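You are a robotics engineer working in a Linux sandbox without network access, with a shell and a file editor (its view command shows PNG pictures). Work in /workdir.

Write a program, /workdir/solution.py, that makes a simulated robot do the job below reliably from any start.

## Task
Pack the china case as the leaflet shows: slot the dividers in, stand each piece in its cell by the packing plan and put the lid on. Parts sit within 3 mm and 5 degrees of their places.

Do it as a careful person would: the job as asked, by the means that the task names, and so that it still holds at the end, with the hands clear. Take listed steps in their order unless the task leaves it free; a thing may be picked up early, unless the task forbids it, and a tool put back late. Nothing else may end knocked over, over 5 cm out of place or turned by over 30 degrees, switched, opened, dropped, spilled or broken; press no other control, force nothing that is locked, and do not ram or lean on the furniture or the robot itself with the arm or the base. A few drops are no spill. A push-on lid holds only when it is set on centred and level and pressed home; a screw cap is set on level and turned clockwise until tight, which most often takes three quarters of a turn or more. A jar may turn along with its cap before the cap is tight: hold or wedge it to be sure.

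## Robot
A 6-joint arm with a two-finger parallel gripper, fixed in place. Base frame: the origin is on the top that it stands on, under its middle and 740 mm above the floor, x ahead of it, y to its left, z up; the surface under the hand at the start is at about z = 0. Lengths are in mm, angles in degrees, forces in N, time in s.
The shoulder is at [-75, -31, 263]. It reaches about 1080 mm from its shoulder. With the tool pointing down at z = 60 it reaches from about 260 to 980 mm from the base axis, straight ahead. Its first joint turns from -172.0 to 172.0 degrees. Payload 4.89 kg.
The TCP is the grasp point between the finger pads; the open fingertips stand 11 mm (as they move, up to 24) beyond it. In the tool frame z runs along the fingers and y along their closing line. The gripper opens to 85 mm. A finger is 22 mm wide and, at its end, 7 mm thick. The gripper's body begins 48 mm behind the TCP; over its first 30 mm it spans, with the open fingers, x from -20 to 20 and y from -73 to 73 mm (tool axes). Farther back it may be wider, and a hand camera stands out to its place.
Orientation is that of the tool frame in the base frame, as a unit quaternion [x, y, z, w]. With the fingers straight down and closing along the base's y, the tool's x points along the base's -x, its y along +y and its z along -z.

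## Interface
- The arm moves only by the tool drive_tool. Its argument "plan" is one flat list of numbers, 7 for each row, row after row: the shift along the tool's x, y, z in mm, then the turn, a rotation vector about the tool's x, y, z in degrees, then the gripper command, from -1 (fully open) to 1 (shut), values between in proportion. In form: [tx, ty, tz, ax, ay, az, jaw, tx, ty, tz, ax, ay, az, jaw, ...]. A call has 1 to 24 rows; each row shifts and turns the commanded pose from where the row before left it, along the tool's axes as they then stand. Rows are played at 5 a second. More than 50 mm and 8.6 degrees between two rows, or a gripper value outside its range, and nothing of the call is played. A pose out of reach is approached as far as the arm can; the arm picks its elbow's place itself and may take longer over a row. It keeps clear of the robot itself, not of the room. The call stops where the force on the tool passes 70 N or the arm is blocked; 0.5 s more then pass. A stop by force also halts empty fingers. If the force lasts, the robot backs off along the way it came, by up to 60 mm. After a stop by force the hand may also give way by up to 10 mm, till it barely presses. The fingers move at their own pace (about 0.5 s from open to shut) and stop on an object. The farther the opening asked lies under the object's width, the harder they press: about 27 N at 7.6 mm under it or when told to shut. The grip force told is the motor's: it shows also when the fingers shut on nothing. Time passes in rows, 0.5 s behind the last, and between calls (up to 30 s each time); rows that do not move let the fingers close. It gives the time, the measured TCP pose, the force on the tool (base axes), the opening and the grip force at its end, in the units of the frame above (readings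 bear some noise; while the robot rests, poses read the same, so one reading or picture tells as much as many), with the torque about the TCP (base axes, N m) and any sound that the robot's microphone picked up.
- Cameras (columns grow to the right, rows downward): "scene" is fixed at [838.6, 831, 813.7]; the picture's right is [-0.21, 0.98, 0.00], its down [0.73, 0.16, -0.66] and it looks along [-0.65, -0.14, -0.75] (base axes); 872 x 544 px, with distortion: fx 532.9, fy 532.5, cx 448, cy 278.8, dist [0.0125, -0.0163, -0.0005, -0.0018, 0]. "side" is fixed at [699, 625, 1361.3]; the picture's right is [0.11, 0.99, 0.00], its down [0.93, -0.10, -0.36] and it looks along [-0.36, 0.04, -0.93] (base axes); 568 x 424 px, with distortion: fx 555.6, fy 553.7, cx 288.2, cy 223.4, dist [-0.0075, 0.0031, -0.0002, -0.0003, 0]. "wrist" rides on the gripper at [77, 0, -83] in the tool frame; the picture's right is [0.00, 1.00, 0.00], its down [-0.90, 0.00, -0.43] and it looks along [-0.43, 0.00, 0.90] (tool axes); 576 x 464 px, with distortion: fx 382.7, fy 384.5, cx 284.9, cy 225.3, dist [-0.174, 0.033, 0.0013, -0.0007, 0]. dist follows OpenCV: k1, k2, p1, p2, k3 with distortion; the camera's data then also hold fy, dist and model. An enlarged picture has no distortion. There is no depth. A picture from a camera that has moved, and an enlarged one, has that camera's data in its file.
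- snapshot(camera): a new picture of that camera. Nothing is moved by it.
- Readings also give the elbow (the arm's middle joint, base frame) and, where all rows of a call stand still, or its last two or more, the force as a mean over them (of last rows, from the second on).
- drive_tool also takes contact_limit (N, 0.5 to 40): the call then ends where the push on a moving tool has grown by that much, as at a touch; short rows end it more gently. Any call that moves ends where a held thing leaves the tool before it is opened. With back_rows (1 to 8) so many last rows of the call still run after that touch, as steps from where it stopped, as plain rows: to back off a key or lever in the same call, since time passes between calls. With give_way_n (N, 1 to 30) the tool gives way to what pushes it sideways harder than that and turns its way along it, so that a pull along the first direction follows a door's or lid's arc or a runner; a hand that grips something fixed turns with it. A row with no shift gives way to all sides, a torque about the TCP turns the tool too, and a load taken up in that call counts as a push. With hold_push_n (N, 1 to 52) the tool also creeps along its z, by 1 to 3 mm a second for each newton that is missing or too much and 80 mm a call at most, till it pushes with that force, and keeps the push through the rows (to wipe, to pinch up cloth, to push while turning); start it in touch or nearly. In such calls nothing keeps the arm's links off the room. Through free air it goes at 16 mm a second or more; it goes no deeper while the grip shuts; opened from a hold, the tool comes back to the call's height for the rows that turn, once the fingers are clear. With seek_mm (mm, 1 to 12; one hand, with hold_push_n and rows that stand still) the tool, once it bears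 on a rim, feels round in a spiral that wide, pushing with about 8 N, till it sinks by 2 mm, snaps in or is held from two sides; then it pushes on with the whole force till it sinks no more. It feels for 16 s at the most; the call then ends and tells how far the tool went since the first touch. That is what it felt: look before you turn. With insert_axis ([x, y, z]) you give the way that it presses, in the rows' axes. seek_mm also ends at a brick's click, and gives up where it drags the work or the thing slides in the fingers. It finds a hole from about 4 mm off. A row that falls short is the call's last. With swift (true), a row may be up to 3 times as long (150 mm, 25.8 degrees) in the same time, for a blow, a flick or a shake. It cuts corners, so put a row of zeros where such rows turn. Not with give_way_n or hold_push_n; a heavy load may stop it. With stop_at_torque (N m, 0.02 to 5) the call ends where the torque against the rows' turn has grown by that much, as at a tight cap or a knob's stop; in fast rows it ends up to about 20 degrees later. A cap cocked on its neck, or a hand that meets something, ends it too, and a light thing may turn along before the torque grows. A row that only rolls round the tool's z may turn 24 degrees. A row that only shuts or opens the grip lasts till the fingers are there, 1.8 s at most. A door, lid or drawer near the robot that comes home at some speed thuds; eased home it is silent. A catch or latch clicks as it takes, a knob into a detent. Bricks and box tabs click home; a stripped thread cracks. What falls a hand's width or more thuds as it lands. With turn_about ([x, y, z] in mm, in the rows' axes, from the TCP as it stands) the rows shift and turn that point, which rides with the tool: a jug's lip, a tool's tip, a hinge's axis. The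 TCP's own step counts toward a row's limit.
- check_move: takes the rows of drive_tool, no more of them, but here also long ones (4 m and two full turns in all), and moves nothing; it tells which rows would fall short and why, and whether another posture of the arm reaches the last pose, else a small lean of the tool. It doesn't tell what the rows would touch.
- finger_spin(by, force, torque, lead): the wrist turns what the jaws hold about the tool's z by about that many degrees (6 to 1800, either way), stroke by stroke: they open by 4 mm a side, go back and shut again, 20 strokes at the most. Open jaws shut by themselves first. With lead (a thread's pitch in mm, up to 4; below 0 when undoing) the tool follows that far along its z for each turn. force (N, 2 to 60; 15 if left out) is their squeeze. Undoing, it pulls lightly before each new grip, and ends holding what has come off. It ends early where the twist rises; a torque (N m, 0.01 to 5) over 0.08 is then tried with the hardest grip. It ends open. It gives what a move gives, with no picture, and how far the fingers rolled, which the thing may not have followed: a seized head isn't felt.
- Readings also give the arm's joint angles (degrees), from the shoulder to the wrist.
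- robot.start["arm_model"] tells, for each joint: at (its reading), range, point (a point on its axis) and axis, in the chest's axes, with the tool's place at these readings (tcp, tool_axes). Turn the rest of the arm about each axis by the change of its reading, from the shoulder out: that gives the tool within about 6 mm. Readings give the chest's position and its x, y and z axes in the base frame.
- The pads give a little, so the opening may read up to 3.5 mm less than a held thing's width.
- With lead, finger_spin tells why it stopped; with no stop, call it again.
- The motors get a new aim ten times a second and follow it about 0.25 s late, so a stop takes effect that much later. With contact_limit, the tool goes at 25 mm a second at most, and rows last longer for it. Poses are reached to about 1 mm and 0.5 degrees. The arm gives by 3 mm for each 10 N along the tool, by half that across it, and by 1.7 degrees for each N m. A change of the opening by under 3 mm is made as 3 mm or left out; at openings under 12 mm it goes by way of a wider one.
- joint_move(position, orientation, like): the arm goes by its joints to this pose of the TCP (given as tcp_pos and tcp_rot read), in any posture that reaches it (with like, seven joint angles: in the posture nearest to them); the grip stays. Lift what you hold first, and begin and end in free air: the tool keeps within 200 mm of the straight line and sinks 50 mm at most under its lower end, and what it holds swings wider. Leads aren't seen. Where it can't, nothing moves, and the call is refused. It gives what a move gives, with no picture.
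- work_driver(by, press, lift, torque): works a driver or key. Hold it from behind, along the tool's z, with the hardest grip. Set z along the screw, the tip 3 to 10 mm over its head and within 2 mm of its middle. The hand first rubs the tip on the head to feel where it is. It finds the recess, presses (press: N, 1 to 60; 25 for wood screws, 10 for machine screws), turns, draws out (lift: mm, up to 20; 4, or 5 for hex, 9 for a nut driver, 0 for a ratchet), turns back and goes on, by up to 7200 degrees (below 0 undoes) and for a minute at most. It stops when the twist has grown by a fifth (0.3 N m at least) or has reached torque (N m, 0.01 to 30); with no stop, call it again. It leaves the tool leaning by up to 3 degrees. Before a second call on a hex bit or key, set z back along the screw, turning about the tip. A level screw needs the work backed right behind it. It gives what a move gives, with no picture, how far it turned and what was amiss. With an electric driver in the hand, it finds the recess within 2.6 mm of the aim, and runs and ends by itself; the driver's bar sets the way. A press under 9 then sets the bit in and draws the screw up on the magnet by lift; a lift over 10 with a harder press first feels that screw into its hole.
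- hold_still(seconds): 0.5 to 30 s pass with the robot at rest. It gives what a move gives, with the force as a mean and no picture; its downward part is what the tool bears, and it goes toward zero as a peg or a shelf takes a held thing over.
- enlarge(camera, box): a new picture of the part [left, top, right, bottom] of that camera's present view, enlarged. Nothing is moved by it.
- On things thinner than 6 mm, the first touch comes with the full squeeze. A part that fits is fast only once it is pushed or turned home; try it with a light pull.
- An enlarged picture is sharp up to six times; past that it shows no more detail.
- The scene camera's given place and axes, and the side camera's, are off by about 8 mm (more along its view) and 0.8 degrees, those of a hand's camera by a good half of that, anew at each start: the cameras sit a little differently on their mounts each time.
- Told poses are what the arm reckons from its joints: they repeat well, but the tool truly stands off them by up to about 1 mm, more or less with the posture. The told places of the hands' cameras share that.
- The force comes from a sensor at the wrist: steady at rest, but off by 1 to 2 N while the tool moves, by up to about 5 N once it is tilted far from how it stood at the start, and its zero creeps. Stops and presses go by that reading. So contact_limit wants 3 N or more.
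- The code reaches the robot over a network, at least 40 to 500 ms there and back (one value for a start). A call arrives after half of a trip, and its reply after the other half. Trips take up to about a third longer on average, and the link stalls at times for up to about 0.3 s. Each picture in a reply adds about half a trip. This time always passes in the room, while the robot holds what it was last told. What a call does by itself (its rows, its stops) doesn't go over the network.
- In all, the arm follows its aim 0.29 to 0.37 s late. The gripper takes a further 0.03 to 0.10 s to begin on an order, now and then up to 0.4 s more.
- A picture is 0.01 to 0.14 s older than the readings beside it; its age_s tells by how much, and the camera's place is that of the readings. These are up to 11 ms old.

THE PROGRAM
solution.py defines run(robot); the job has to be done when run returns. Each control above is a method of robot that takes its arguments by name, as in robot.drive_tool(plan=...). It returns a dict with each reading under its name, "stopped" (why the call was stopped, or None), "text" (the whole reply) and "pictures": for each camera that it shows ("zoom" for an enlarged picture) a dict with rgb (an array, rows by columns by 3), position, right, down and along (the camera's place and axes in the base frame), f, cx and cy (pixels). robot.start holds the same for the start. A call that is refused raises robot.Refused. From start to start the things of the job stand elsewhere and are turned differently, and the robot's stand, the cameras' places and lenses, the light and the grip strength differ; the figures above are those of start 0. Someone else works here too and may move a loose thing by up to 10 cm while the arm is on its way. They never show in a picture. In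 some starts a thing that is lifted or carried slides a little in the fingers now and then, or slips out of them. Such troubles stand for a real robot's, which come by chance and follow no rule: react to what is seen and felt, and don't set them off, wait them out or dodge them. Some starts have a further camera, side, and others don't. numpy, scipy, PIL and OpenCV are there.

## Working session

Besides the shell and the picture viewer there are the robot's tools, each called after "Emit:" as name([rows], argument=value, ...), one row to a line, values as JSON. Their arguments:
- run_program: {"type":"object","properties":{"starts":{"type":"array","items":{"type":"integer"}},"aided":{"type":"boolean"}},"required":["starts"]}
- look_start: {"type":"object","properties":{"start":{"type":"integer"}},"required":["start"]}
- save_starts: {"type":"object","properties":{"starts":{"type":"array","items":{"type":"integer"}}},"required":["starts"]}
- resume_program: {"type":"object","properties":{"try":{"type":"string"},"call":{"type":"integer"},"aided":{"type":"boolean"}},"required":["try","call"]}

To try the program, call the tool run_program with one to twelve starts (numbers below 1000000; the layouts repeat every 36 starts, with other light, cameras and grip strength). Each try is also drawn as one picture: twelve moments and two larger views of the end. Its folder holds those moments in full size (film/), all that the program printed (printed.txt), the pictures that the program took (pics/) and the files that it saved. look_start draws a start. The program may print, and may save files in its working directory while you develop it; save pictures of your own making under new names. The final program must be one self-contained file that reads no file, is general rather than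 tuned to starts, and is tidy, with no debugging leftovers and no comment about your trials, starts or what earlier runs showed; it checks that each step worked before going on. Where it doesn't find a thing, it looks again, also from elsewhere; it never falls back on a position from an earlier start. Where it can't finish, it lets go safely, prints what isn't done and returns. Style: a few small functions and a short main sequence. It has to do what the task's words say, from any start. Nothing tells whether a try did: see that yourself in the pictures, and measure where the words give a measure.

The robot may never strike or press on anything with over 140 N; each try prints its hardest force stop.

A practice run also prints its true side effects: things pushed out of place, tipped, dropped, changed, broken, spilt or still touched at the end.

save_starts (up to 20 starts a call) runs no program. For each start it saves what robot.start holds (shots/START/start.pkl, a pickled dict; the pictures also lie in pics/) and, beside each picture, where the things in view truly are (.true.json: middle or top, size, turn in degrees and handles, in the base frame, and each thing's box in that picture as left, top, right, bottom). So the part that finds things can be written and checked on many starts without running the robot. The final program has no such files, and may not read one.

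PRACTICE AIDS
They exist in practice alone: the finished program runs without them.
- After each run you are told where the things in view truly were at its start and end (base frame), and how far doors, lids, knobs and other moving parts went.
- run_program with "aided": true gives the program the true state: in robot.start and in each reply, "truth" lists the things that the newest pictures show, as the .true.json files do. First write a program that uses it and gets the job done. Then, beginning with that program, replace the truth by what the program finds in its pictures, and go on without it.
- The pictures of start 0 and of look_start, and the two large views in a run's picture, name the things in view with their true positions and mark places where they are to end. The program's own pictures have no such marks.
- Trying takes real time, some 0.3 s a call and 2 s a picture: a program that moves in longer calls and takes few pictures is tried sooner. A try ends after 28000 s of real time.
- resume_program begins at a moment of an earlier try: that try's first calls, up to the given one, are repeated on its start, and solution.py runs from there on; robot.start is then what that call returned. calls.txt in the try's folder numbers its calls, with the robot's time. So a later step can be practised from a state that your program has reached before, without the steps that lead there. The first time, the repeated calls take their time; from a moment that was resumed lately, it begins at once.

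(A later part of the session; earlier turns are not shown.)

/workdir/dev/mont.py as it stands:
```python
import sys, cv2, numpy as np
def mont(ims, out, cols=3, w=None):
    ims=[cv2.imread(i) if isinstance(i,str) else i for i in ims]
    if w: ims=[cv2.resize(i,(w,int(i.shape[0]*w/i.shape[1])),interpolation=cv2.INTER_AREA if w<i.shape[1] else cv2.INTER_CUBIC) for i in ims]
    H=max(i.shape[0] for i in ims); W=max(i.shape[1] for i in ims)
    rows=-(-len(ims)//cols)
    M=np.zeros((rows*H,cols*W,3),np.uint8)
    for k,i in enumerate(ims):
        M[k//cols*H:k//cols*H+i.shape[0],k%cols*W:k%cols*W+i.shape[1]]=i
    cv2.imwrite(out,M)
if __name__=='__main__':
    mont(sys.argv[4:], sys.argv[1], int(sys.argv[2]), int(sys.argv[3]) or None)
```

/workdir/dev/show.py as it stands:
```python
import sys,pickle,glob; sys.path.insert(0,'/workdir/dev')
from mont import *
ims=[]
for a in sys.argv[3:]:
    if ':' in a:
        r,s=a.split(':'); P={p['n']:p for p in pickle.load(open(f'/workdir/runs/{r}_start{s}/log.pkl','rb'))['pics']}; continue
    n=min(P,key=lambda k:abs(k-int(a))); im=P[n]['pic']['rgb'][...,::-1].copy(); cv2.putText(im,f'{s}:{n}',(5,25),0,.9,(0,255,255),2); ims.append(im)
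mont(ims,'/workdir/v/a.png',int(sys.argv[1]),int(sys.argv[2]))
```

Emit:
run_program(starts=[0,12,22,3], aided=true)

```text
start 0: the program ran to its end; ended at 593 s after 356 calls; force stops 0; side effects: none; picture: runs/013_start0/film.png
truly, at the start (base frame, mm): china case middle [216.0, 609.0, 25.0], turned 21.0 degrees; long divider middle [-112.0, 492.0, 26.0], turned 47.0 degrees; short divider middle [-110.0, 391.0, 26.0], turned 47.0 degrees; short divider middle [-11.0, 499.0, 26.0], turned 47.0 degrees; short divider middle [-86.0, 469.0, 26.0], turned 47.0 degrees; egg cup middle [431.0, 762.0, 31.0], turned -52.0 degrees; egg cup middle [463.0, 902.0, 31.0], turned -154.0 degrees; egg cup middle [390.0, 708.0, 31.0], turned 134.0 degrees; egg cup middle [311.0, 931.0, 31.0], turned -59.0 degrees; cordial cup middle [354.0, 818.0, 32.0], turned -110.0 degrees; cordial cup middle [529.0, 834.0, 32.0], turned -7.0 degrees; salt shaker middle [65.0, 776.0, 33.0], turned -26.0 degrees; pepper shaker middle [176.0, 841.0, 33.0], turned 147.0 degrees; china case lid middle [93.0, 326.0, 33.0], turned 53.0 degrees; divider rack middle [-86.0, 469.0, 9.0], turned 47.0 degrees; leaflet middle [-183.0, 749.0, 133.0], turned 45.0 degrees
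truly, at the end (base frame, mm): china case middle [216.0, 609.0, 25.0], turned 21.0 degrees; long divider middle [216.0, 609.0, 29.0], turned 21.0 degrees; short divider middle [164.0, 590.0, 29.0], turned 110.0 degrees; short divider middle [269.0, 630.0, 29.0], turned 111.0 degrees; short divider middle [216.0, 610.0, 29.0], turned 111.0 degrees; egg cup middle [128.0, 605.0, 39.0], turned -58.0 degrees; egg cup middle [410.0, 954.0, 20.0], turned -143.0 degrees; egg cup middle [233.0, 645.0, 39.0], turned 93.0 degrees; egg cup middle [199.0, 574.0, 39.0], turned -14.0 degrees; cordial cup middle [354.0, 818.0, 32.0], turned -110.0 degrees; cordial cup middle [529.0, 834.0, 32.0], turned -7.0 degrees; salt shaker middle [65.0, 776.0, 33.0], turned -26.0 degrees; pepper shaker middle [176.0, 841.0, 33.0], turned 147.0 degrees; china case lid middle [93.0, 326.0, 33.0], turned 53.0 degrees; divider rack middle [-86.0, 469.0, 9.0], turned 47.0 degrees; leaflet middle [-183.0, 749.0, 133.0], turned 45.0 degrees
CRASH ind)
  File "solution.py", line 754, in claim_piece
    require(view, f'no {KINDS[kind].item.name} is to be seen')
    ~~~~~~~^^^^^^^^^^^^^^^^^^^^^^^^^^^^^^^^^^^^^^^^^^^^^^^^^^^
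  File "solution.py", line 627, in require
    raise Setback(otherwise)
<run_path>.Setback: no blue egg cup is to be seen

start 12: the program ran to its end; ended at 606 s after 348 calls; force stops 0; side effects: none; picture: runs/013_start12/film.png
truly, at the start (base frame, mm): china case middle [700.0, -192.0, 25.0], turned -117.0 degrees; long divider middle [493.0, 76.0, 26.0], turned -43.0 degrees; short divider middle [392.0, 74.0, 26.0], turned -43.0 degrees; short divider middle [499.0, -25.0, 26.0], turned -43.0 degrees; short divider middle [469.0, 50.0, 26.0], turned -43.0 degrees; egg cup middle [842.0, -265.0, 31.0], turned -60.0 degrees; egg cup middle [963.0, -517.0, 31.0], turned -38.0 degrees; egg cup middle [940.0, -213.0, 31.0], turned -43.0 degrees; egg cup middle [720.0, -549.0, 31.0], turned -87.0 degrees; cordial cup middle [746.0, -388.0, 32.0], turned -109.0 degrees; cordial cup middle [909.0, -357.0, 32.0], turned 61.0 degrees; salt shaker middle [1029.0, -316.0, 33.0], turned -129.0 degrees; pepper shaker middle [683.0, -456.0, 33.0], turned 84.0 degrees; china case lid middle [347.0, -79.0, 33.0], turned 150.0 degrees; divider rack middle [469.0, 50.0, 9.0], turned -43.0 degrees; leaflet middle [774.0, 143.0, 133.0], turned -44.0 degrees
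truly, at the end (base frame, mm): china case middle [700.0, -192.0, 25.0], turned -117.0 degrees; long divider middle [700.0, -192.0, 29.0], turned -117.0 degrees; short divider middle [726.0, -143.0, 29.0], turned 153.0 degrees; short divider middle [675.0, -242.0, 29.0], turned 153.0 degrees; short divider middle [701.0, -193.0, 29.0], turned 153.0 degrees; egg cup middle [762.0, -129.0, 39.0], turned -59.0 degrees; egg cup middle [687.0, -278.0, 39.0], turned -8.0 degrees; egg cup middle [687.0, -155.0, 39.0], turned 1.0 degrees; egg cup middle [712.0, -229.0, 39.0], turned -86.0 degrees; cordial cup middle [713.0, -105.0, 40.0], turned -109.0 degrees; cordial cup middle [661.0, -206.0, 40.0], turned 61.0 degrees; salt shaker middle [638.0, -253.0, 41.0], turned -99.0 degrees; pepper shaker middle [737.0, -180.0, 41.0], turned 84.0 degrees; china case lid middle [700.0, -191.0, 73.0], turned 63.0 degrees; leaflet middle [774.0, 143.0, 133.0], turned -44.0 degrees; divider rack middle [469.0, 50.0, 9.0], turned -43.0 degrees

start 22: the program ran to its end; ended at 545 s after 351 calls; force stops 0; side effects: none; picture: runs/013_start22/film.png
truly, at the start (base frame, mm): china case middle [691.0, 165.0, 25.0], turned -46.0 degrees; long divider middle [929.0, 245.0, 26.0], turned -148.0 degrees; short divider middle [955.0, 343.0, 26.0], turned -148.0 degrees; short divider middle [830.0, 267.0, 26.0], turned -148.0 degrees; short divider middle [911.0, 275.0, 26.0], turned -148.0 degrees; egg cup middle [420.0, 38.0, 31.0], turned -50.0 degrees; egg cup middle [423.0, -299.0, 31.0], turned -105.0 degrees; egg cup middle [229.0, -64.0, 31.0], turned -80.0 degrees; egg cup middle [330.0, 68.0, 31.0], turned 75.0 degrees; cordial cup middle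 [499.0, -59.0, 32.0], turned -91.0 degrees; cordial cup middle [552.0, 112.0, 32.0], turned 47.0 degrees; salt shaker middle [272.0, -158.0, 33.0], turned -37.0 degrees; pepper shaker middle [589.0, 24.0, 33.0], turned -45.0 degrees; china case lid middle [768.0, 462.0, 33.0], turned -161.0 degrees
truly, at the end (base frame, mm): china case middle [692.0, 165.0, 25.0], turned -46.0 degrees; long divider middle [692.0, 165.0, 29.0], turned 134.0 degrees; short divider middle [730.0, 125.0, 29.0], turned -137.0 degrees; short divider middle [653.0, 206.0, 29.0], turned -136.0 degrees; short divider middle [691.0, 165.0, 29.0], turned -136.0 degrees; egg cup middle [768.0, 123.0, 39.0], turned -50.0 degrees; egg cup middle [653.0, 245.0, 39.0], turned -106.0 degrees; egg cup middle [651.0, 166.0, 39.0], turned -66.0 degrees; egg cup middle [731.0, 164.0, 39.0], turned 120.0 degrees; cordial cup middle [691.0, 126.0, 40.0], turned -91.0 degrees; cordial cup middle [614.0, 207.0, 40.0], turned 47.0 degrees; salt shaker middle [728.0, 85.0, 41.0], turned -37.0 degrees; pepper shaker middle [692.0, 204.0, 41.0], turned -45.0 degrees; china case lid middle [691.0, 165.0, 73.0], turned 134.0 degrees; packing plan middle [647.0, -137.0, 113.0], turned -141.0 degrees; leaflet middle [987.0, 62.0, 133.0], turned -135.0 degrees

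start 3: the program ran to its end; ended at 446 s after 248 calls; force stops 0; side effects: none; picture: runs/013_start3/film.png
truly, at the start (base frame, mm): china case middle [590.0, -160.0, 25.0], turned 41.0 degrees; long divider middle [549.0, 143.0, 26.0], turned -52.0 degrees; short divider middle [449.0, 157.0, 26.0], turned -52.0 degrees; short divider middle [539.0, 43.0, 26.0], turned -52.0 degrees; short divider middle [521.0, 122.0, 26.0], turned -52.0 degrees; egg cup middle [895.0, -209.0, 31.0], turned -78.0 degrees; egg cup middle [808.0, -639.0, 31.0], turned 176.0 degrees; egg cup middle [723.0, -529.0, 31.0], turned 168.0 degrees; egg cup middle [1055.0, -330.0, 31.0], turned -158.0 degrees; cordial cup middle [795.0, -394.0, 32.0], turned 42.0 degrees; cordial cup middle [814.0, -496.0, 32.0], turned -75.0 degrees; salt shaker middle [915.0, -486.0, 33.0], turned 41.0 degrees; pepper shaker middle [762.0, -328.0, 33.0], turned 115.0 degrees; china case lid middle [375.0, -41.0, 33.0], turned -21.0 degrees; divider rack middle [521.0, 122.0, 9.0], turned -52.0 degrees
truly, at the end (base frame, mm): china case middle [590.0, -161.0, 25.0], turned 42.0 degrees; long divider middle [590.0, -162.0, 29.0], turned -138.0 degrees; short divider middle [590.0, -162.0, 29.0], turned -48.0 degrees; short divider middle [632.0, -124.0, 29.0], turned -48.0 degrees; short divider middle [549.0, -199.0, 29.0], turned -48.0 degrees; egg cup middle [895.0, -209.0, 31.0], turned -78.0 degrees; egg cup middle [808.0, -639.0, 31.0], turned 176.0 degrees; egg cup middle [588.0, -201.0, 39.0], turned 138.0 degrees; egg cup middle [591.0, -122.0, 39.0], turned -157.0 degrees; cordial cup middle [795.0, -394.0, 32.0], turned 42.0 degrees; cordial cup middle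 [814.0, -496.0, 32.0], turned -75.0 degrees; salt shaker middle [915.0, -486.0, 33.0], turned 41.0 degrees; pepper shaker middle [762.0, -328.0, 33.0], turned 115.0 degrees; china case lid middle [375.0, -41.0, 33.0], turned -21.0 degrees; divider rack middle [522.0, 122.0, 9.0], turned -52.0 degrees; leaflet middle [738.0, 197.0, 133.0], turned -44.0 degrees
CRASH )
    ~~~~~~~~~~^^^^^^^^^^^^^^^^^^^^^^^^^^^^^^^^^^^^^^^^^^^^^^^^^^^^^^^^^^^^^^^^^^^^^^^^^^^^^^^^
  File "solution.py", line 948, in check_cell
    raise Setback(f'the {KINDS[kind].item.name} stands off the middle of its cell')
<run_path>.Setback: the yellow egg cup stands off the middle of its cell
```

```bash
cd /workdir; python3 dev/sum.py 013 22
```

```text
== 013_start0
  @78 # wiggled 1 0.4
  SHIFT@100 short divider [-20.7  -0.1 -21.1   0. ]->[-18.5   1.1 -21.1   0. ]
  SHIFT@171 egg cup [ -5.   -2.  -37.5   0. ]->[ -5.1   0.1 -36.9   1. ]
  @217 # SETBACK something is in the way at the blue egg cup
  SLIP 235 t393 r6  [460.1 898.6 151. ] h-144.5 F [0.0, -0.7, -0.1] T [0.08, 
  @235 # SETBACK the blue egg cup slipped out of the fingers
  @275 # SETBACK no blue egg cup is to be seen
  @310 # SETBACK no blue egg cup is to be seen
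  @345 # SETBACK no blue egg cup is to be seen
  @355 Traceback (most recent call last):
  @355 <run_path>.Setback: no blue egg cup is to be seen
  @355 # cpu 51
== 013_start3
  @49 # wiggled 1 0.2
  @79 # wiggled 1 0.4
  @167 # WARN tight (-8, None)
  @167 # SETBACK the hand cannot get there
  @179 # WARN tight (-8, None)
  @179 # SETBACK the hand cannot get there
  @190 # WARN tight (-8, None)
  @190 # SETBACK the hand cannot get there
  @207 # WARN tight (-8, None)
  @207 # SETBACK the hand cannot get there
  SHIFT@230 egg cup [ -9.    0.3 -34.8   0. ]->[ -7.8   0.3 -35.4   2. ]
  # sits [-2.9 -0.3] yellow 0.88 0.87
  @237 # SETBACK the yellow egg cup stands off the middle of its cell
  @247 Traceback (most recent call last):
  @247 <run_path>.Setback: the yellow egg cup stands off the middle of its cell
  @247 # cpu 22
== 013_start12
  @80 # wiggled 1 0.2
  # slid blue egg cup [-1.   0.1  0.4  3.4] 0.97   egg cup [-10.4  -0.2 -33.9] yaw -27 tilt 0
  SHIFT@211 egg cup [-10.4  -0.2 -33.9   0. ]->[ -8.3   0.4 -34.7   4. ]
  # sits [-2.7 -0.8] blue 0.88 0.92
  @218 # SETBACK the blue egg cup stands off the middle of its cell
  # sits [0.8 1.5] white 0.89 0.99
  # sits [-1.4 -1.3] red 0.8 0.97
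  # sits [-0.3  1.6] blue 0.85 0.98
  # sits [1.1 1.1] white 0.89 0.98
  @347 # cpu 15
== 013_start22
  @83 # wiggled 1 -0.7
  # slid yellow egg cup [ 0.  -0.1 -0.9 -3.5] 0.91   egg cup [ -6.7   0.2 -37.1] yaw -19 tilt 0
  SHIFT@163 egg cup [ -6.7   0.2 -37.1   0. ]->[ -8.5   0.  -36.8   3. ]
  # sits [0.2 3.7] yellow 0.92 0.97
  @170 # SETBACK the yellow egg cup stands off the middle of its cell
  # sits [-1.3 -1. ] blue 0.87 0.93
  # sits [-1.9 -1.2] blue 0.85 0.99
  @350 # cpu 16
```

```bash
cd /workdir
F='grep -v ^#.go'; sed -n '/^21[1-7] /,/^218 /p;/^22[89] /,/^237 /p' runs/013_start0/log.txt | $F | cut -c1-210 | head -34; grep -E '^# (approach|pieces)' runs/013_start3/log.txt | cut -c1-200; python3 dev/show.py 3 520 013:0 214 222 231 239 241 244
```

```text
211 t358 r1  [332.3 739.6 331. ] h69.9 F [0.2, -0.5, 0.4] T [0.06, 0.04, 0.0] o 61.0  
212 t360 r19  [375.8 794.6 275. ] h117.0 F [-0.2, -0.3, 0.6] T [0.04, -0.02, 0.02] o 61.0  out of reach, approached as far as the arm can: row 7 (row 7: joint 3 at its end (1 is at the shoulder); short by 7.0 m
213 t361 r13  [379.1 797.  268.2] h120.2 F [0.1, 0.1, 0.4] T [-0.02, 0.02, 0.01] o 61.0  out of reach, approached as far as the arm can: row 1 (row 1: joint 3 at its end (1 is at the shoulder); short by 9.0 mm 
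214 pic wrist 
215 t362 r12  [381.  799.8 261.3] h123.8 F [0.1, -0.2, 0.3] T [0.03, 0.02, 0.02] o 61.0  out of reach, approached as far as the arm can: row 1 (row 1: joint 3 at its end (1 is at the shoulder); short by 9.0 mm 
216 t363 r24 contact=4 [386.4 804.3 248.6] h129.0 F [0.0, -0.2, 0.4] T [0.02, 0.01, 0.01] o 61.0  out of reach, approached as far as the arm can: row 4 (row 4: joint 3 at its end (1 is at the shoulder); short b
217 t369 r23 contact=4 [437.3 831.7 151.5] h168.3 F [-0.2, 0.6, 0.8] T [-0.11, 0.0, 0.0] o 61.0  
# SETBACK something is in the way at the blue egg cup
218 t370 r1  [437.2 831.7 151.4] h168.3 F [-0.3, 0.3, 0.9] T [-0.07, 0.01, 0.02] o 75.1  
228 t380 r1  [216.7 609.2 220.3] h110.4 F [0.1, -0.1, -0.1] T [0.02, 0.03, 0.0] o 61.0  
229 t384 r15  [460.6 898.  170.5] h-144.7 F [-0.2, -0.2, 0.0] T [0.0, -0.04, 0.03] o 61.0  
230 t385 r2  [460.2 898.8 117.6] h-144.4 F [0.1, -0.5, 0.6] T [0.02, 0.01, 0.05] o 61.0  
231 pic wrist 
232 t386 r1  [459.2 898.7 112.7] h-145.0 F [-0.3, -0.9, 0.9] T [0.07, -0.01, 0.06] o 61.0  
233 t389 r10 contact=4 [460.1 897.7  68. ] h-144.5 F [-0.2, -0.4, 0.8] T [0.01, 0.0, 0.04] o 61.0  
234 t391 r1  [459.9 897.7  68.3] h-144.4 F [-0.3, -0.5, 0.9] T [0.03, -0.02, 0.02] o 44.0  | egg cup [ -5.   -1.7 -37.3] yaw -10 tilt 0
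# gripped blue egg cup
235 t393 r6  [460.1 898.6 151. ] h-144.5 F [0.0, -0.7, -0.1] T [0.08, -0.03, 0.04] o 33.3 stopped in row 6: the held thing left the tool; th 
# SETBACK the blue egg cup slipped out of the fingers
236 t394 r2  [460.  898.5 169.7] h-144.5 F [-0.6, -0.7, 0.0] T [0.07, -0.09, 0.02] o 0.0  
237 t399 r24 contact=6 [458.9 898.6 100. ] h-144.4 F [-0.4, -0.3, 0.7] T [-0.01, -0.03, 0.02] o 0.0  | egg cup [ -5.3  -0.4 -69. ] yaw -1 tilt 0
# pieces red(816,-497) yellow(725,-533) red(796,-395) yellow(1061,-331) white(917,-488) blue(810,-639) blue(897,-209) dark(764,-328)
# approach long divider [572. 115.  48.] 128 0
# approach short divider [511. 137.  48.] 128 0
# approach short divider [438. 173.  48.] 128 0
# approach short divider [528.  58.  48.] 128 0
# approach yellow egg cup [ 725. -533.   69.] 117 0
# approach yellow egg cup [1049. -330.   65.] -184 -45
```

View /workdir/v/a.png

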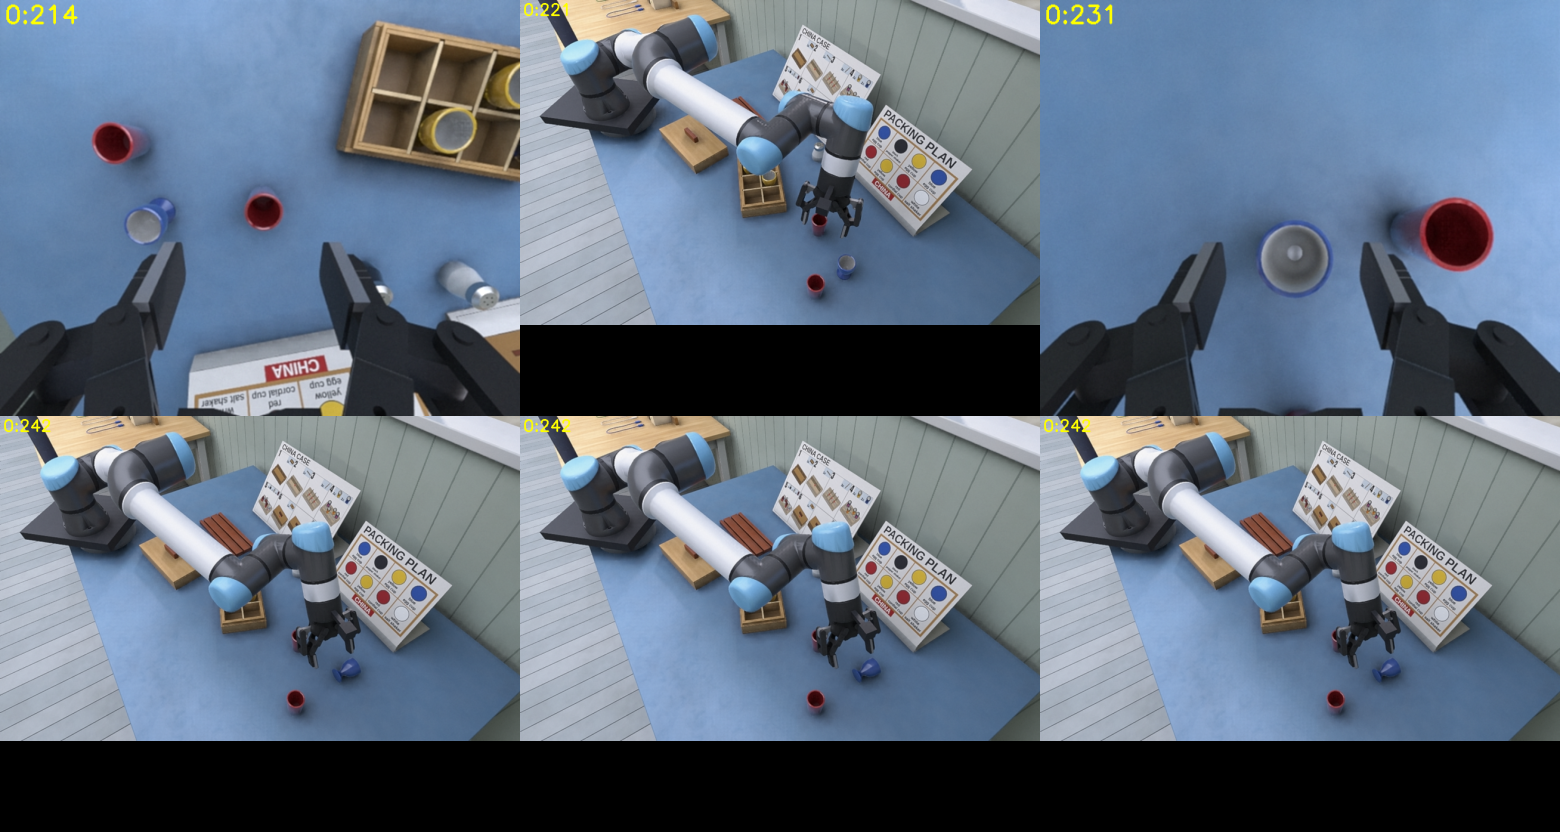

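```bash
cd /workdir; ls; ls dev; wc -l dev/s*.py; cat dev/build.sh; cat dev/s1_shapes.py
```

```text
__pycache__
dev
pics
runs
shots
solution.py
start0
v
base.py
build.sh
cal1.py
cards.py
col.py
collect.py
data.py
dbg.py
env.py
geo.py
meas.py
meas2.py
mont.py
s1_shapes.py
s2_vision.py
s3_arm.py
s4_bench.py
s5_job.py
scenes.pkl
show.py
sum.py
t_cal.py
t_hand.py
t_pieces.py
t_plan.py
t_salt.py
t_scene.py
x1.pkl
x_settle.py
  144 dev/s1_shapes.py
  331 dev/s2_vision.py
  141 dev/s3_arm.py
  140 dev/s4_bench.py
  231 dev/s5_job.py
    8 dev/show.py
   21 dev/sum.py
 1016 total
#!/bin/bash
cd /workdir
if [ "$1" = dbg ]; then cat dev/s[1-9]_*.py dev/dbg.py > solution.py; else cat dev/s[1-9]_*.py | grep -v '^ *note(' > solution.py; fi
python3 -m py_compile solution.py && wc -l solution.py
"""Pack the china case: dividers in, each piece into its cell by the plan, lid on.

Lengths are in mm, angles in degrees. A pose on the table is (x, y, yaw).
"""
from collections import namedtuple
from itertools import chain

import cv2
import numpy as np
from scipy import ndimage
from scipy.optimize import least_squares, linear_sum_assignment
from scipy.spatial import cKDTree
from scipy.spatial.transform import Rotation


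# ---------------------------------------------------------------- geometry

def spin(axis, angle):
    return Rotation.from_euler(axis, angle, degrees=True).as_matrix()


def wrap(angle, period=360):
    return (angle + period / 2) % period - period / 2


def place(pose, points):
    """Points of a thing's own frame, in the base frame."""
    return np.asarray(points, float) @ spin('z', pose[2]).T + [pose[0], pose[1], 0]


def apart(a, b):
    return np.hypot(a[0] - b[0], a[1] - b[1])


def within(pose, spot, along, across):
    """Whether a spot lies in a rectangle about the pose."""
    return (abs(place((0, 0, -pose[2]), [*(spot[:2] - pose[:2]), 0])[:2]) < (along, across)).all()


def lattice(xs, ys, zs=(0,)):
    return np.array([(x, y, z) for x in xs for y in ys for z in zs], float)


def block(length, width, *heights):
    return lattice((-length / 2, length / 2), (-width / 2, width / 2), heights)


def border(length, width):
    """Points round a rectangle."""
    xs, ys = np.linspace(-length / 2, length / 2, 9), np.linspace(-width / 2, width / 2, 7)
    return np.vstack([lattice(xs, ys[[0, -1]]), lattice(xs[[0, -1]], ys[1:-1])])


def sheet(length, width, height):
    return lattice(*(np.linspace(-side / 2, side / 2, int(side / 8) + 1) for side in (length, width)), (height,))


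def rings(*profile, count=32):
    """Points on circles (radius, height) round the upright axis."""
    a = np.linspace(0, 2 * np.pi, count, endpoint=False)
    return np.vstack([np.c_[r * np.cos(a), r * np.sin(a), np.full(count, z)] for r, z in profile])


def on_card(xs, ups, foot):
    """Points on the face of a card that leans back from its lower edge at height foot."""
    return lattice(xs, ups) @ spin('x', 61).T + [0, 0, foot]


# ---------------------------------------------------------------- the things

# parts: convex point sets whose outlines show, the uppermost first.
# probes: (colour, weight, points, heights); a probe counts where the colour shows at all its heights.
# edge: the colour step from outside to inside of the outline. bulk: points that the hand keeps off.
Thing = namedtuple('Thing', 'name parts probes edge bulk')
WARMER, BRIGHTER = np.array([1., 0, -1]), np.array([.4, .5, .2])

FLOOR, SHOULDER, RIM, PITCH = 8, 40, 50, 56
MOUTH = block(220, 108, RIM)
HANDLE = lattice((-24, -8, 8, 24), (0,))
WALLS = [('wood', 1, border(232, 120), (4, 38)), ('wood', -.7, border(266, 154), (4, 38))]
CASE = Thing('case', [np.vstack([block(246, 134, 0, SHOULDER), block(236.6, 124.6, RIM)])],
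             WALLS + [('brown', -.6, HANDLE, (63,))], WARMER, sheet(246, 134, 46))
LID = Thing('lid', [block(246, 134, 0, 42)],
            [(c, .6 * w, p, z) for c, w, p, z in WALLS] + [('brown', .4, HANDLE, (63,))], WARMER,
            np.vstack([sheet(246, 134, 42), sheet(70, 16, 66)]))
RACK = Thing('rack', [block(260, 100, 0, 17)],
             [('warm', .6, border(246, 86), (3, 15)), ('warm', -.7, border(280, 120), (3, 15)),
              ('brown', .7, lattice(np.linspace(-120, 120, 9), (-45, -17, 17, 45)), (17,))], WARMER,
             sheet(260, 100, 17))


def card_probes(colour, weight, xs, ups, foot):
    rows = [on_card(xs, (up,), foot) for up in ups]
    return [(colour, weight / len(rows), row, (row[0, 2],)) for row in rows]


DISC_XS, DISC_UPS = 68.5 * np.arange(-1.5, 2), (83, 156)
PLAN = Thing('plan', [on_card((-150, 150), (0, 222), 31)],
             card_probes('vivid', .8, DISC_XS, DISC_UPS, 31) + card_probes('red', .3, (-36, 36), (19,), 31)
             + card_probes('white', .2, (-120, -70, 70, 120), (15,), 31)
             + card_probes('vivid', -1, DISC_XS, (50, 122), 31), BRIGHTER,
             on_card(np.linspace(-160, 160, 23), np.linspace(-30, 230, 19), 31) + [0, -10, 0])
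LEAFLET = Thing('leaflet', [on_card((-210, 210), (0, 302), 1)],
                card_probes('white', .6, (-200, -102, 0, 102, 200), (12, 140, 290), 1)
                + card_probes('warm', .4, (-150, -50, 50, 150), (65, 195), 1)
                + card_probes('white', -.5, (-228, 228), (30, 110, 190), 1)
                + card_probes('white', -.3, (-150, -50, 50, 150), (-18,), 1), BRIGHTER,
                on_card(np.linspace(-220, 220, 31), np.linspace(0, 310, 22), 1) + [0, -10, 0])

# What the hand carries, with its x along the hand's heading. The pads close at pinch on width.
# slack: how far the outline in the fingers may be fitted (x, y, z, pitch).
# end: a point on the end that shows a lengthwise slide, and how far beside it the background shows.
Item = namedtuple('Item', 'name parts edge pinch width slack end bottom')


def divider(name, length):
    return Item(name, [block(length, 4, 47)], BRIGHTER, np.array([76 - length / 2, 0, 36]), 4, (.01, .3, .01, .01),
                ((-length / 2, 0, 47), 3.4), border(length, 4) + [0, 0, 5])


def piece(name, parts, width):
    return Item(name, parts, None, np.array([0, 0, 57]), width, (6, .5, 6, 6), None, rings((21, 0), (22, 30), count=8))


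LONG, SHORT = divider('long divider', 226), divider('short divider', 114)
COVER = Item('lid', [block(246, 134, 42)], WARMER, np.array([0, 0, 56]), 16, (.01, .5, 6, 4),
             ((-33.2, 0, 42), 13), border(246, 134))

EGG_CUP = [rings((19.7, 62)), rings((22.4, 62), (22, 48), (19.5, 34), (14, 24)), rings((19, 0), (19, 3))]
CORDIAL = [rings((18.5, 64)), rings((21.5, 64), (17.5, 0))]
SHAKER = [rings((11, 66)), rings((11, 66), (16.5, 61.2)), rings((16.3, 57), (16.3, 49.5)),
          rings((16.3, 49.5), (21.5, 21), (21, 0))]

# circles: those that show whole from above. ink: its colour on the plan, against the paper's.
Kind = namedtuple('Kind', 'item circles ink')
KINDS = {
    'yellow': Kind(piece('yellow egg cup', EGG_CUP, 45), ((19.7, 62), (22.4, 62)), (1, .85, .3)),
    'blue': Kind(piece('blue egg cup', EGG_CUP, 45), ((19.7, 62), (22.4, 62)), (.22, .38, .75)),
    'dark': Kind(piece('pepper shaker', SHAKER, 34), ((11, 66), (16.5, 61.2)), (.24, .24, .25)),
    'white': Kind(piece('salt shaker', SHAKER, 34), ((11, 66), (16.5, 61.2)), (1.04, 1.04, 1.06)),
    'red': Kind(piece('cordial cup', CORDIAL, 43), ((18.5, 64), (21.5, 64)), (.75, .22, .23)),
}
CONTENTS = ('yellow', 'yellow', 'blue', 'blue', 'dark', 'white', 'red', 'red')  # in the leaflet's order
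Sighting = namedtuple('Sighting', 'score kind foot')
```

```bash
cd /workdir; cat dev/s2_vision.py
```

```text
# ---------------------------------------------------------------- seeing

def colour_masks(rgb):
    """Where each colour shows, judged against the blue of the table so that the light cancels."""
    logs = np.log(rgb + 8)
    warmth = logs @ np.float32([.5, .5, -1])
    lit = logs.mean(2) > np.log(45)
    table = lit & (warmth <= min(np.percentile(warmth, 45), -.08))
    logs = logs - (np.median(logs[table], 0) if table.sum() > 200 else np.log(np.float32([105, 135, 170])))
    a, b, light = logs[..., 0] - logs[..., 1], logs @ np.float32([.5, .5, -1]), logs.mean(2)
    red, warm = a > .2 + np.maximum(b, .1), b > .5
    masks = dict(
        warm=warm & ~red, red=red, blue=b < -.17,
        yellow=warm & (a < .13 + .27 * b),
        wood=warm & (a > .13 + .27 * b) & (a < .27 + .39 * b),
        brown=warm & (a > .27 + .39 * b) & ~red,
        white=(b > .14) & ~warm & (abs(a - .72 * b) < .1) & (light > -.5),
        dark=(light < -.6) & (abs(b - .1) < .3) & ~red,
        table=(abs(a) < .11) & (abs(b) < .14))
    masks['vivid'] = masks['yellow'] | masks['blue'] | masks['dark'] | red
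    return {name: mask.astype(np.float32) for name, mask in masks.items()}


class View:
    """A picture without distortion; mount is its camera's error (shift, turn) in the camera's axes."""

    def __init__(self, picture, mount):
        self.rgb = cv2.GaussianBlur(picture['rgb'].astype(np.float32), (0, 0), .7)
        self.masks = colour_masks(self.rgb)
        self.f, self.middle = picture['f'], np.array([picture['cx'], picture['cy']])
        self.told_place = np.array(picture['position'], float)
        self.told_axes = np.array([picture['right'], picture['down'], picture['along']], float).T
        self.mount = mount

    def frame(self, mount=None):
        mount = self.mount if mount is None else mount
        return (self.told_place + self.told_axes @ mount[:3],
                self.told_axes @ Rotation.from_rotvec(mount[3:], degrees=True).as_matrix())

    def pixels(self, points, mount=None):
        origin, axes = self.frame(mount)
        seen = (points - origin) @ axes
        return seen[..., :2] / np.maximum(seen[..., 2:], 1e-3) * self.f + self.middle

    def inside(self, pixels, margin=3):
        return ((pixels > margin) & (pixels < np.array(self.rgb.shape[1::-1]) - 1 - margin)).all(-1)

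    def sample(self, image, points):
        pixels = np.clip(self.pixels(points), -9, 9999).astype(np.float32)
        return cv2.remap(image, pixels.reshape(-1, *pixels.shape[-2:]), None, cv2.INTER_LINEAR)

    def share(self, colour, points):
        return float(self.sample(self.masks[colour], points).mean())

    def scale(self, point):
        """Pixels per mm near a point."""
        return self.f / np.linalg.norm(point - self.frame()[0])


def ground(centre, span, step, z=0):
    ticks = step * np.arange(-int(span / step), int(span / step) + 1)
    xs, ys = np.meshgrid(centre[0] + ticks, centre[1] + ticks, indexing='ij')
    return np.dstack([xs, ys, np.full(xs.shape, z)])


def search(view, thing, centre, span, yaws, step=6):
    """The score and pose at which a thing's colours fit the view best."""
    pad = int(max(np.hypot(p[:, 0], p[:, 1]).max() for _, _, p, _ in thing.probes) / step) + 2
    grid = ground(centre, span + pad * step, step)
    size = len(grid) - 2 * pad
    maps = [np.min([view.sample(view.masks[colour], grid + [0, 0, z]) for z in heights], 0) * weight / len(points)
            for colour, weight, points, heights in thing.probes]
    best = (-np.inf, None)
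    for yaw in yaws:
        score = np.zeros((size, size), np.float32)
        for plane, (_, _, points, _) in zip(maps, thing.probes):
            for i, j, _ in np.rint(place((0, 0, yaw), points) / step).astype(int) + pad:
                score += plane[i:i + size, j:j + size]
        score = cv2.GaussianBlur(score, (0, 0), .6)
        i, j = np.unravel_index(score.argmax(), score.shape)
        if score[i, j] > best[0]:
            best = (float(score[i, j]), np.array([*grid[i + pad, j + pad, :2], yaw]))
    return best


def outline(view, parts, mount):
    """Samples along the visible outline: corner indices and fractions, pixels and outward normals."""
    found, nearer, first = [], [], 0
    for part in parts:
        corners = np.clip(view.pixels(part, mount), -5000, 5000)
        hull = cv2.convexHull(corners.astype(np.float32), returnPoints=False)[:, 0]
        starts, ends = corners[hull], corners[np.roll(hull, -1)]
        lengths = np.linalg.norm(ends - starts, axis=1) + 1e-9
        normals = (ends - starts)[:, ::-1] * [1, -1] / lengths[:, None]
        run = np.arange(1, lengths.sum(), 4)
        side = np.searchsorted(np.cumsum(lengths), run).clip(0, len(hull) - 1)
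        along = 1 - (np.cumsum(lengths)[side] - run) / lengths[side]
        pixels = starts[side] + along[:, None] * (ends - starts)[side]
        shown = view.inside(pixels)
        for on_edge, outward in nearer:
            shown &= (pixels @ outward.T - (on_edge * outward).sum(1)).max(1) > 1.5
        found.append(np.c_[first + hull[side], first + np.roll(hull, -1)[side], along, pixels, normals[side]][shown])
        nearer.append((starts, normals))
        first += len(part)
    found = np.vstack(found)
    return found[:, 0].astype(int), found[:, 1].astype(int), found[:, 2:3], found[:, 3:5], found[:, 5:]


def edge_offsets(view, pixels, normals, reach, edge):
    """How far along each normal the clearest colour step lies, and whether there is one."""
    steps = np.arange(-reach - 1.5, reach + 1.6, .5)
    lines = pixels[:, None] + normals[:, None] * steps[:, None]
    profile = np.mean([cv2.remap(view.rgb, (lines + side * normals[:, None, ::-1] * [1, -1]).astype(np.float32), None,
                                 cv2.INTER_LINEAR, borderMode=cv2.BORDER_REPLICATE) for side in (-1.3, 0, 1.3)], 0)
    change = profile[:, :-2] - profile[:, 2:]
    slope = np.linalg.norm(change, axis=2) if edge is None else change @ edge
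    left, mid, right = slope[:, :-2], slope[:, 1:-1], slope[:, 2:]
    peaks = np.where((mid > left) & (mid >= right), np.minimum(mid, 25) / (1 + (steps[2:-2] / reach) ** 2), 0)
    at = (np.arange(len(pixels)), peaks.argmax(1))
    shift = .25 * (left[at] - right[at]) / np.minimum(left[at] - 2 * mid[at] + right[at], -1e-6)
    return steps[2:-2][at[1]] + shift.clip(-.5, .5), (peaks[at] > 0) & (mid[at] > 5)


def fit(views, shape, edge, guess, slack, reaches):
    """Fit an outline to the views. shape(values) gives the parts and the camera's mount (None: as known).

    Gives the values, how unsure each is, and for each view the share of the outline that was met.
    """
    guess, slack = np.append(guess, 0.), np.append(slack, .05)  # the last value: edges seem shifted by the blur
    values = guess
    for reach in reaches:
        parts, mount = shape(values[:-1])
        aims = []
        for view in views:
            i, j, along, pixels, normals = outline(view, parts, mount)
            if len(i) < 12:
                return values[:-1], slack[:-1], np.zeros(len(views))
            scale = view.scale(parts[0].mean(0))
            offsets, seen = edge_offsets(view, pixels, normals, max(reach * scale, 1.5), edge)
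            aims.append((i[seen], j[seen], along[seen], normals[seen], ((pixels * normals).sum(1) + offsets)[seen], len(i)))

        def misses(trial):
            parts, mount = shape(trial[:-1])
            corners = [view.pixels(np.vstack(parts), mount) for view in views]
            return [((c[i] + along * (c[j] - c[i])) * normals).sum(1) + trial[-1] - aim
                    for c, (i, j, along, normals, aim, _) in zip(corners, aims)]

        result = least_squares(lambda trial: np.concatenate([*misses(trial), (trial - guess) / slack]), values,
                               loss='cauchy', f_scale=max(reach * scale / 4, .4), x_scale=slack, max_nfev=15)
        values = result.x
    doubt = np.sqrt(np.diag(np.linalg.inv(result.jac.T @ result.jac + np.diag(.01 / slack ** 2))))
    met = [np.sum(abs(miss) < max(.9, .5 * scale)) / aim[-1] for miss, aim in zip(misses(values), aims)]
    return values[:-1], doubt[:-1], np.array(met)


def refine(views, thing, pose, reaches=(12, 8, 4, 2, 1), slack=(20, 20, 10)):
    """Fit the pose of a thing that stands on the table."""
    return fit(views, lambda p: ([place(p, part) for part in thing.parts], None), thing.edge, pose, slack, reaches)


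def traced(view, part):
    """The share of a part's outline along which the view shows an edge."""
    *_, pixels, normals = outline(view, [part], None)
    return edge_offsets(view, pixels, normals, max(1.5 * view.scale(part[0]), 1.2), None)[1].mean() if len(pixels) else 0


def end_shift(view, end, beside, axes):
    """How far along axes' x a strip's end lies from where it was expected; 0 if no end shows."""
    shifts, across = np.arange(-22, 22, .25), np.array([-1.15, -1, -.2, .2, 1, 1.15]) * beside
    points = end + lattice(shifts, across) @ axes.T
    lanes = np.log(view.sample(view.rgb, points) + 8).reshape(len(shifts), 3, 2, 3).mean(2)
    steps = lanes[:, ::2] - lanes[:, 1:2]
    contrast = np.linalg.norm(steps - .8 * steps.mean(2, keepdims=True), axis=2).min(1)
    contrast *= view.inside(view.pixels(end + shifts[:, None] * axes[:, 0]), 0)
    level = np.clip(np.median(contrast[shifts > 8]), .08, .4)
    gain = np.cumsum(.5 - np.minimum(contrast / level, 1))
    return shifts[gain.argmax()] if abs(shifts[gain.argmax()]) < 14 else 0


def in_fingers(view, item, pinch, axes):
    """How a held item has slid (x, y, z) and pitched from its grip at pinch, and the share of its outline met."""
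    def placed(points, values):
        return pinch + ((points - item.pinch) @ spin('y', values[3]).T + values[:3]) @ axes.T

    fits = [fit([view], lambda values: ([placed(part, values) for part in item.parts], None), item.edge,
                np.multiply(item.slack, start), item.slack, (4, 2.5, 1.5, .8, .5))
            for start in ((0, 0, 0, 0), (-1, 0, 0, 0), (1, 0, 0, 0), (0, 0, -1, 0))]
    values, _, met = max(fits, key=lambda found: found[2][0])
    if item.end:
        values[0] += end_shift(view, placed(item.end[0], values), item.end[1], axes @ spin('y', values[3]))
    return values, met[0]


def pin_down(view, thing, guess):
    """The pose of a thing near guess, and whether the view leaves no doubt of it."""
    options = []
    for span, turn in ((12, 4), (150, 40)):
        score, pose = search(view, thing, guess, span, guess[2] + np.arange(-turn, turn + 1, 4))
        pose, doubt, met = refine([view], thing, pose)
        mistaken = thing is not RACK and (traced(view, place(pose, MOUTH)) > .4) != (thing is CASE)
        options.append((score + met[0] - mistaken - (doubt.max() > 2), pose))
    quality, pose = max(options, key=lambda option: option[0])
    note('pin', thing.name, np.round([o[0] for o in options], 2), pose.round(1))
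    return pose, quality > 1.1


def stands_still(view, case):
    """Whether this view, even of a part, shows the case where it was."""
    pose, _, met = refine([view], CASE, case, (3, 2, 1), (.5, .5, .15))
    note('still', (pose - case).round(2), met.round(2))
    return met[0] > .35 and apart(pose, case) < 2.5


def calibrate(views, case):
    """The case's pose and the wrist camera's mount, from views of the case from all round."""
    values, _, met = fit(views, lambda v: ([place(v, CASE.parts[0])], v[3:]), CASE.edge,
                         [*case, *views[0].mount], (20, 20, 10, 8, 8, 8, 1, 1, 1), (16, 12, 8, 4, 2, 1, 1))
    return values[:3], values[3:], met


def label_share(views, case):
    """How much of the label shows on the case's -y side, in the views from that side."""
    label = place(case, lattice(np.linspace(-32, 32, 17), (-67,), np.linspace(12, 28, 5)))
    outward = -spin('z', case[2])[:, 1]
    return max((view.share('red', label) for view in views if (view.frame()[0] - label[0]) @ outward > 60), default=0)


def roundness(view, circles, grid):
    """At each point of the grid, how well the edges follow these circles about it (up to 1)."""
    step, total = grid[1, 0, 0] - grid[0, 0, 0], 0
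    for radius, height in circles:
        plane = view.sample(view.rgb, grid + [0, 0, height])
        gy, gx = (cv2.Sobel(plane, -1, *order) / 8 for order in ((1, 0), (0, 1)))
        strength = (gx ** 2 + gy ** 2).sum(2) + 12
        ticks = np.arange(-int(radius / step) - 2, int(radius / step) + 3)
        spots = ticks[:, None] + 1j * ticks
        ring = np.exp(-(abs(spots) - radius / step) ** 2)
        ring = ring / ring.sum() * np.exp(2j * np.angle(spots))
        total += (cv2.filter2D((gx ** 2 - gy ** 2).sum(2) / strength, -1, ring.real)
                  + cv2.filter2D(2 * (gx * gy).sum(2) / strength, -1, ring.imag))
    return total / len(circles)


def colouring(view, kind, foot):
    """How well the colours of something round that stands at foot suit this kind of piece (up to 1)."""
    towards = view.frame()[0] - foot
    front = spin('z', np.degrees(np.arctan2(towards[1], towards[0])))
    flank = rings((21, 20), (21, 30), (19, 38)) if kind in ('dark', 'white') else rings((21.3, 62), (21.5, 52))
    flank = flank[(flank[:, 0] > 12) | (flank[:, 2] > 60)] @ front.T + foot
    mouth = rings((6, 62), (14, 62)) + foot
    if kind == 'red':
        return view.share('red', np.vstack([flank, mouth]))
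    if kind in ('yellow', 'blue'):
        return min(2 * view.share(kind, flank), 1 - view.share(kind, mouth))
    plain = 1 - 2 * sum(view.share(c, np.vstack([flank, rings((21, 61)) + foot])) for c in ('blue', 'yellow', 'red'))
    body, near = view.sample(view.rgb, flank), view.sample(view.rgb, rings((32, 20), (42, 20)) + foot)
    paler = np.log((np.median(body[..., 0]) + 8) / (np.percentile(near[..., 0], 35) + 8))
    pale = np.clip(view.share('white', flank) + paler + .3, 0, 1)
    return min(plain, pale if kind == 'white' else 1 - pale)


def refine_piece(view, kind, foot):
    """Where a piece stands exactly, and the share of its outline that was met."""
    parts = KINDS[kind].item.parts[:None if foot[2] == 0 else 2]
    spot, _, met = fit([view], lambda p: ([part + [*p, foot[2]] for part in parts], None), None, foot[:2], (5, 5), (2, 1.2, .8))
    return np.array([*spot, foot[2]]), met[0]


def spot_pieces(view, centre, span):
    """Sightings of the pieces that stand round centre, and at its height."""
    grid, found = ground(centre, span, 1.6, centre[2]), []
    shown = view.inside(view.pixels(grid + [0, 0, 62]), 10)
    for circles in dict.fromkeys(kind.circles for kind in KINDS.values()):
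        score = roundness(view, circles, grid) * shown
        for i, j in np.argwhere((score > .4) & (score == cv2.dilate(score, np.ones((9, 9))))):
            suits, kind = max((colouring(view, kind, grid[i, j]), kind) for kind in KINDS if KINDS[kind].circles == circles)
            if suits > .45:
                foot, met = refine_piece(view, kind, grid[i, j])
                found.append(Sighting(score[i, j] + .3 * suits + met, kind, foot))
    return distinct(sighting for sighting in found if sighting.score > 1.5)


def distinct(sightings):
    """Of sightings at the same place the surest, and these in order."""
    kept = []
    for sighting in sorted(sightings, key=lambda sighting: -sighting.score):
        if all(apart(sighting.foot, other.foot) > 36 for other in kept):
            kept.append(sighting)
    return kept


def piece_in_cell(view, kind, middle):
    """Where a piece of this kind stands in the cell with this middle, or None."""
    grid = ground(middle, 40, 1, FLOOR)
    score = roundness(view, KINDS[kind].circles, grid)[33:-33, 33:-33]
    foot, met = refine_piece(view, kind, grid[33:-33, 33:-33].reshape(-1, 3)[score.argmax()])
    note('sits', (foot - middle)[:2].round(1), kind, round(float(score.max()), 2), round(met, 2))
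    return foot if score.max() + met > .9 else None


def spot_dividers(view, rack):
    """The dividers that stand in the rack, as (item, pose)."""
    found, along = [], np.arange(-170, 171.)
    for row in (-35, 0, 35):
        light = view.sample(view.rgb, place(rack, lattice(along, row + np.arange(-10, 11), (47,))))[0, :, 1]
        light = np.log(light.reshape(len(along), -1) + 8)
        ridge = np.max([light[:, k - 1:k + 2].mean(1) - np.maximum(light[:, k - 4], light[:, k + 4]) for k in range(6, 15)], 0)
        strips = ndimage.label(ndimage.binary_closing(ndimage.median_filter(ridge, 7) > .1, np.ones(17)))[0]
        for strip, in ndimage.find_objects(strips):
            for item in (LONG, SHORT):
                if abs(len(along[strip]) - np.ptp(item.bottom[:, 0])) < 16:
                    found.append((item, np.array([*place(rack, [along[strip].mean(), row, 0])[:2], rack[2]])))
    return found


def read_plan(view, card):
    """Each kind of piece with the middle of its cell, the label being towards -y; None if the card isn't clear."""
    face = view.sample(view.rgb, place(card, on_card(np.linspace(-140, 140, 20), np.linspace(10, 210, 15), 31)))[0]
    paper = np.median(face[face.sum(1) >= np.median(face.sum(1))], 0)
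    cells, unlike = [], []
    for up, across in zip(DISC_UPS, (-.5, .5)):
        for x, along in zip(DISC_XS, np.arange(-1.5, 2)):
            disc = place(card, on_card(x + np.linspace(-8, 8, 5), up + np.linspace(-8, 8, 5), 31))
            ink = np.median(view.sample(view.rgb, disc)[0], 0) / paper
            cells.append((PITCH * along, PITCH * across))
            unlike.append([np.linalg.norm(ink - KINDS[kind].ink) for kind in CONTENTS])
    kinds, chosen = linear_sum_assignment(np.transpose(unlike))
    if np.array(unlike)[chosen, kinds].max() < .28:
        return [(CONTENTS[kind], cells[cell]) for kind, cell in zip(kinds, chosen)]
```

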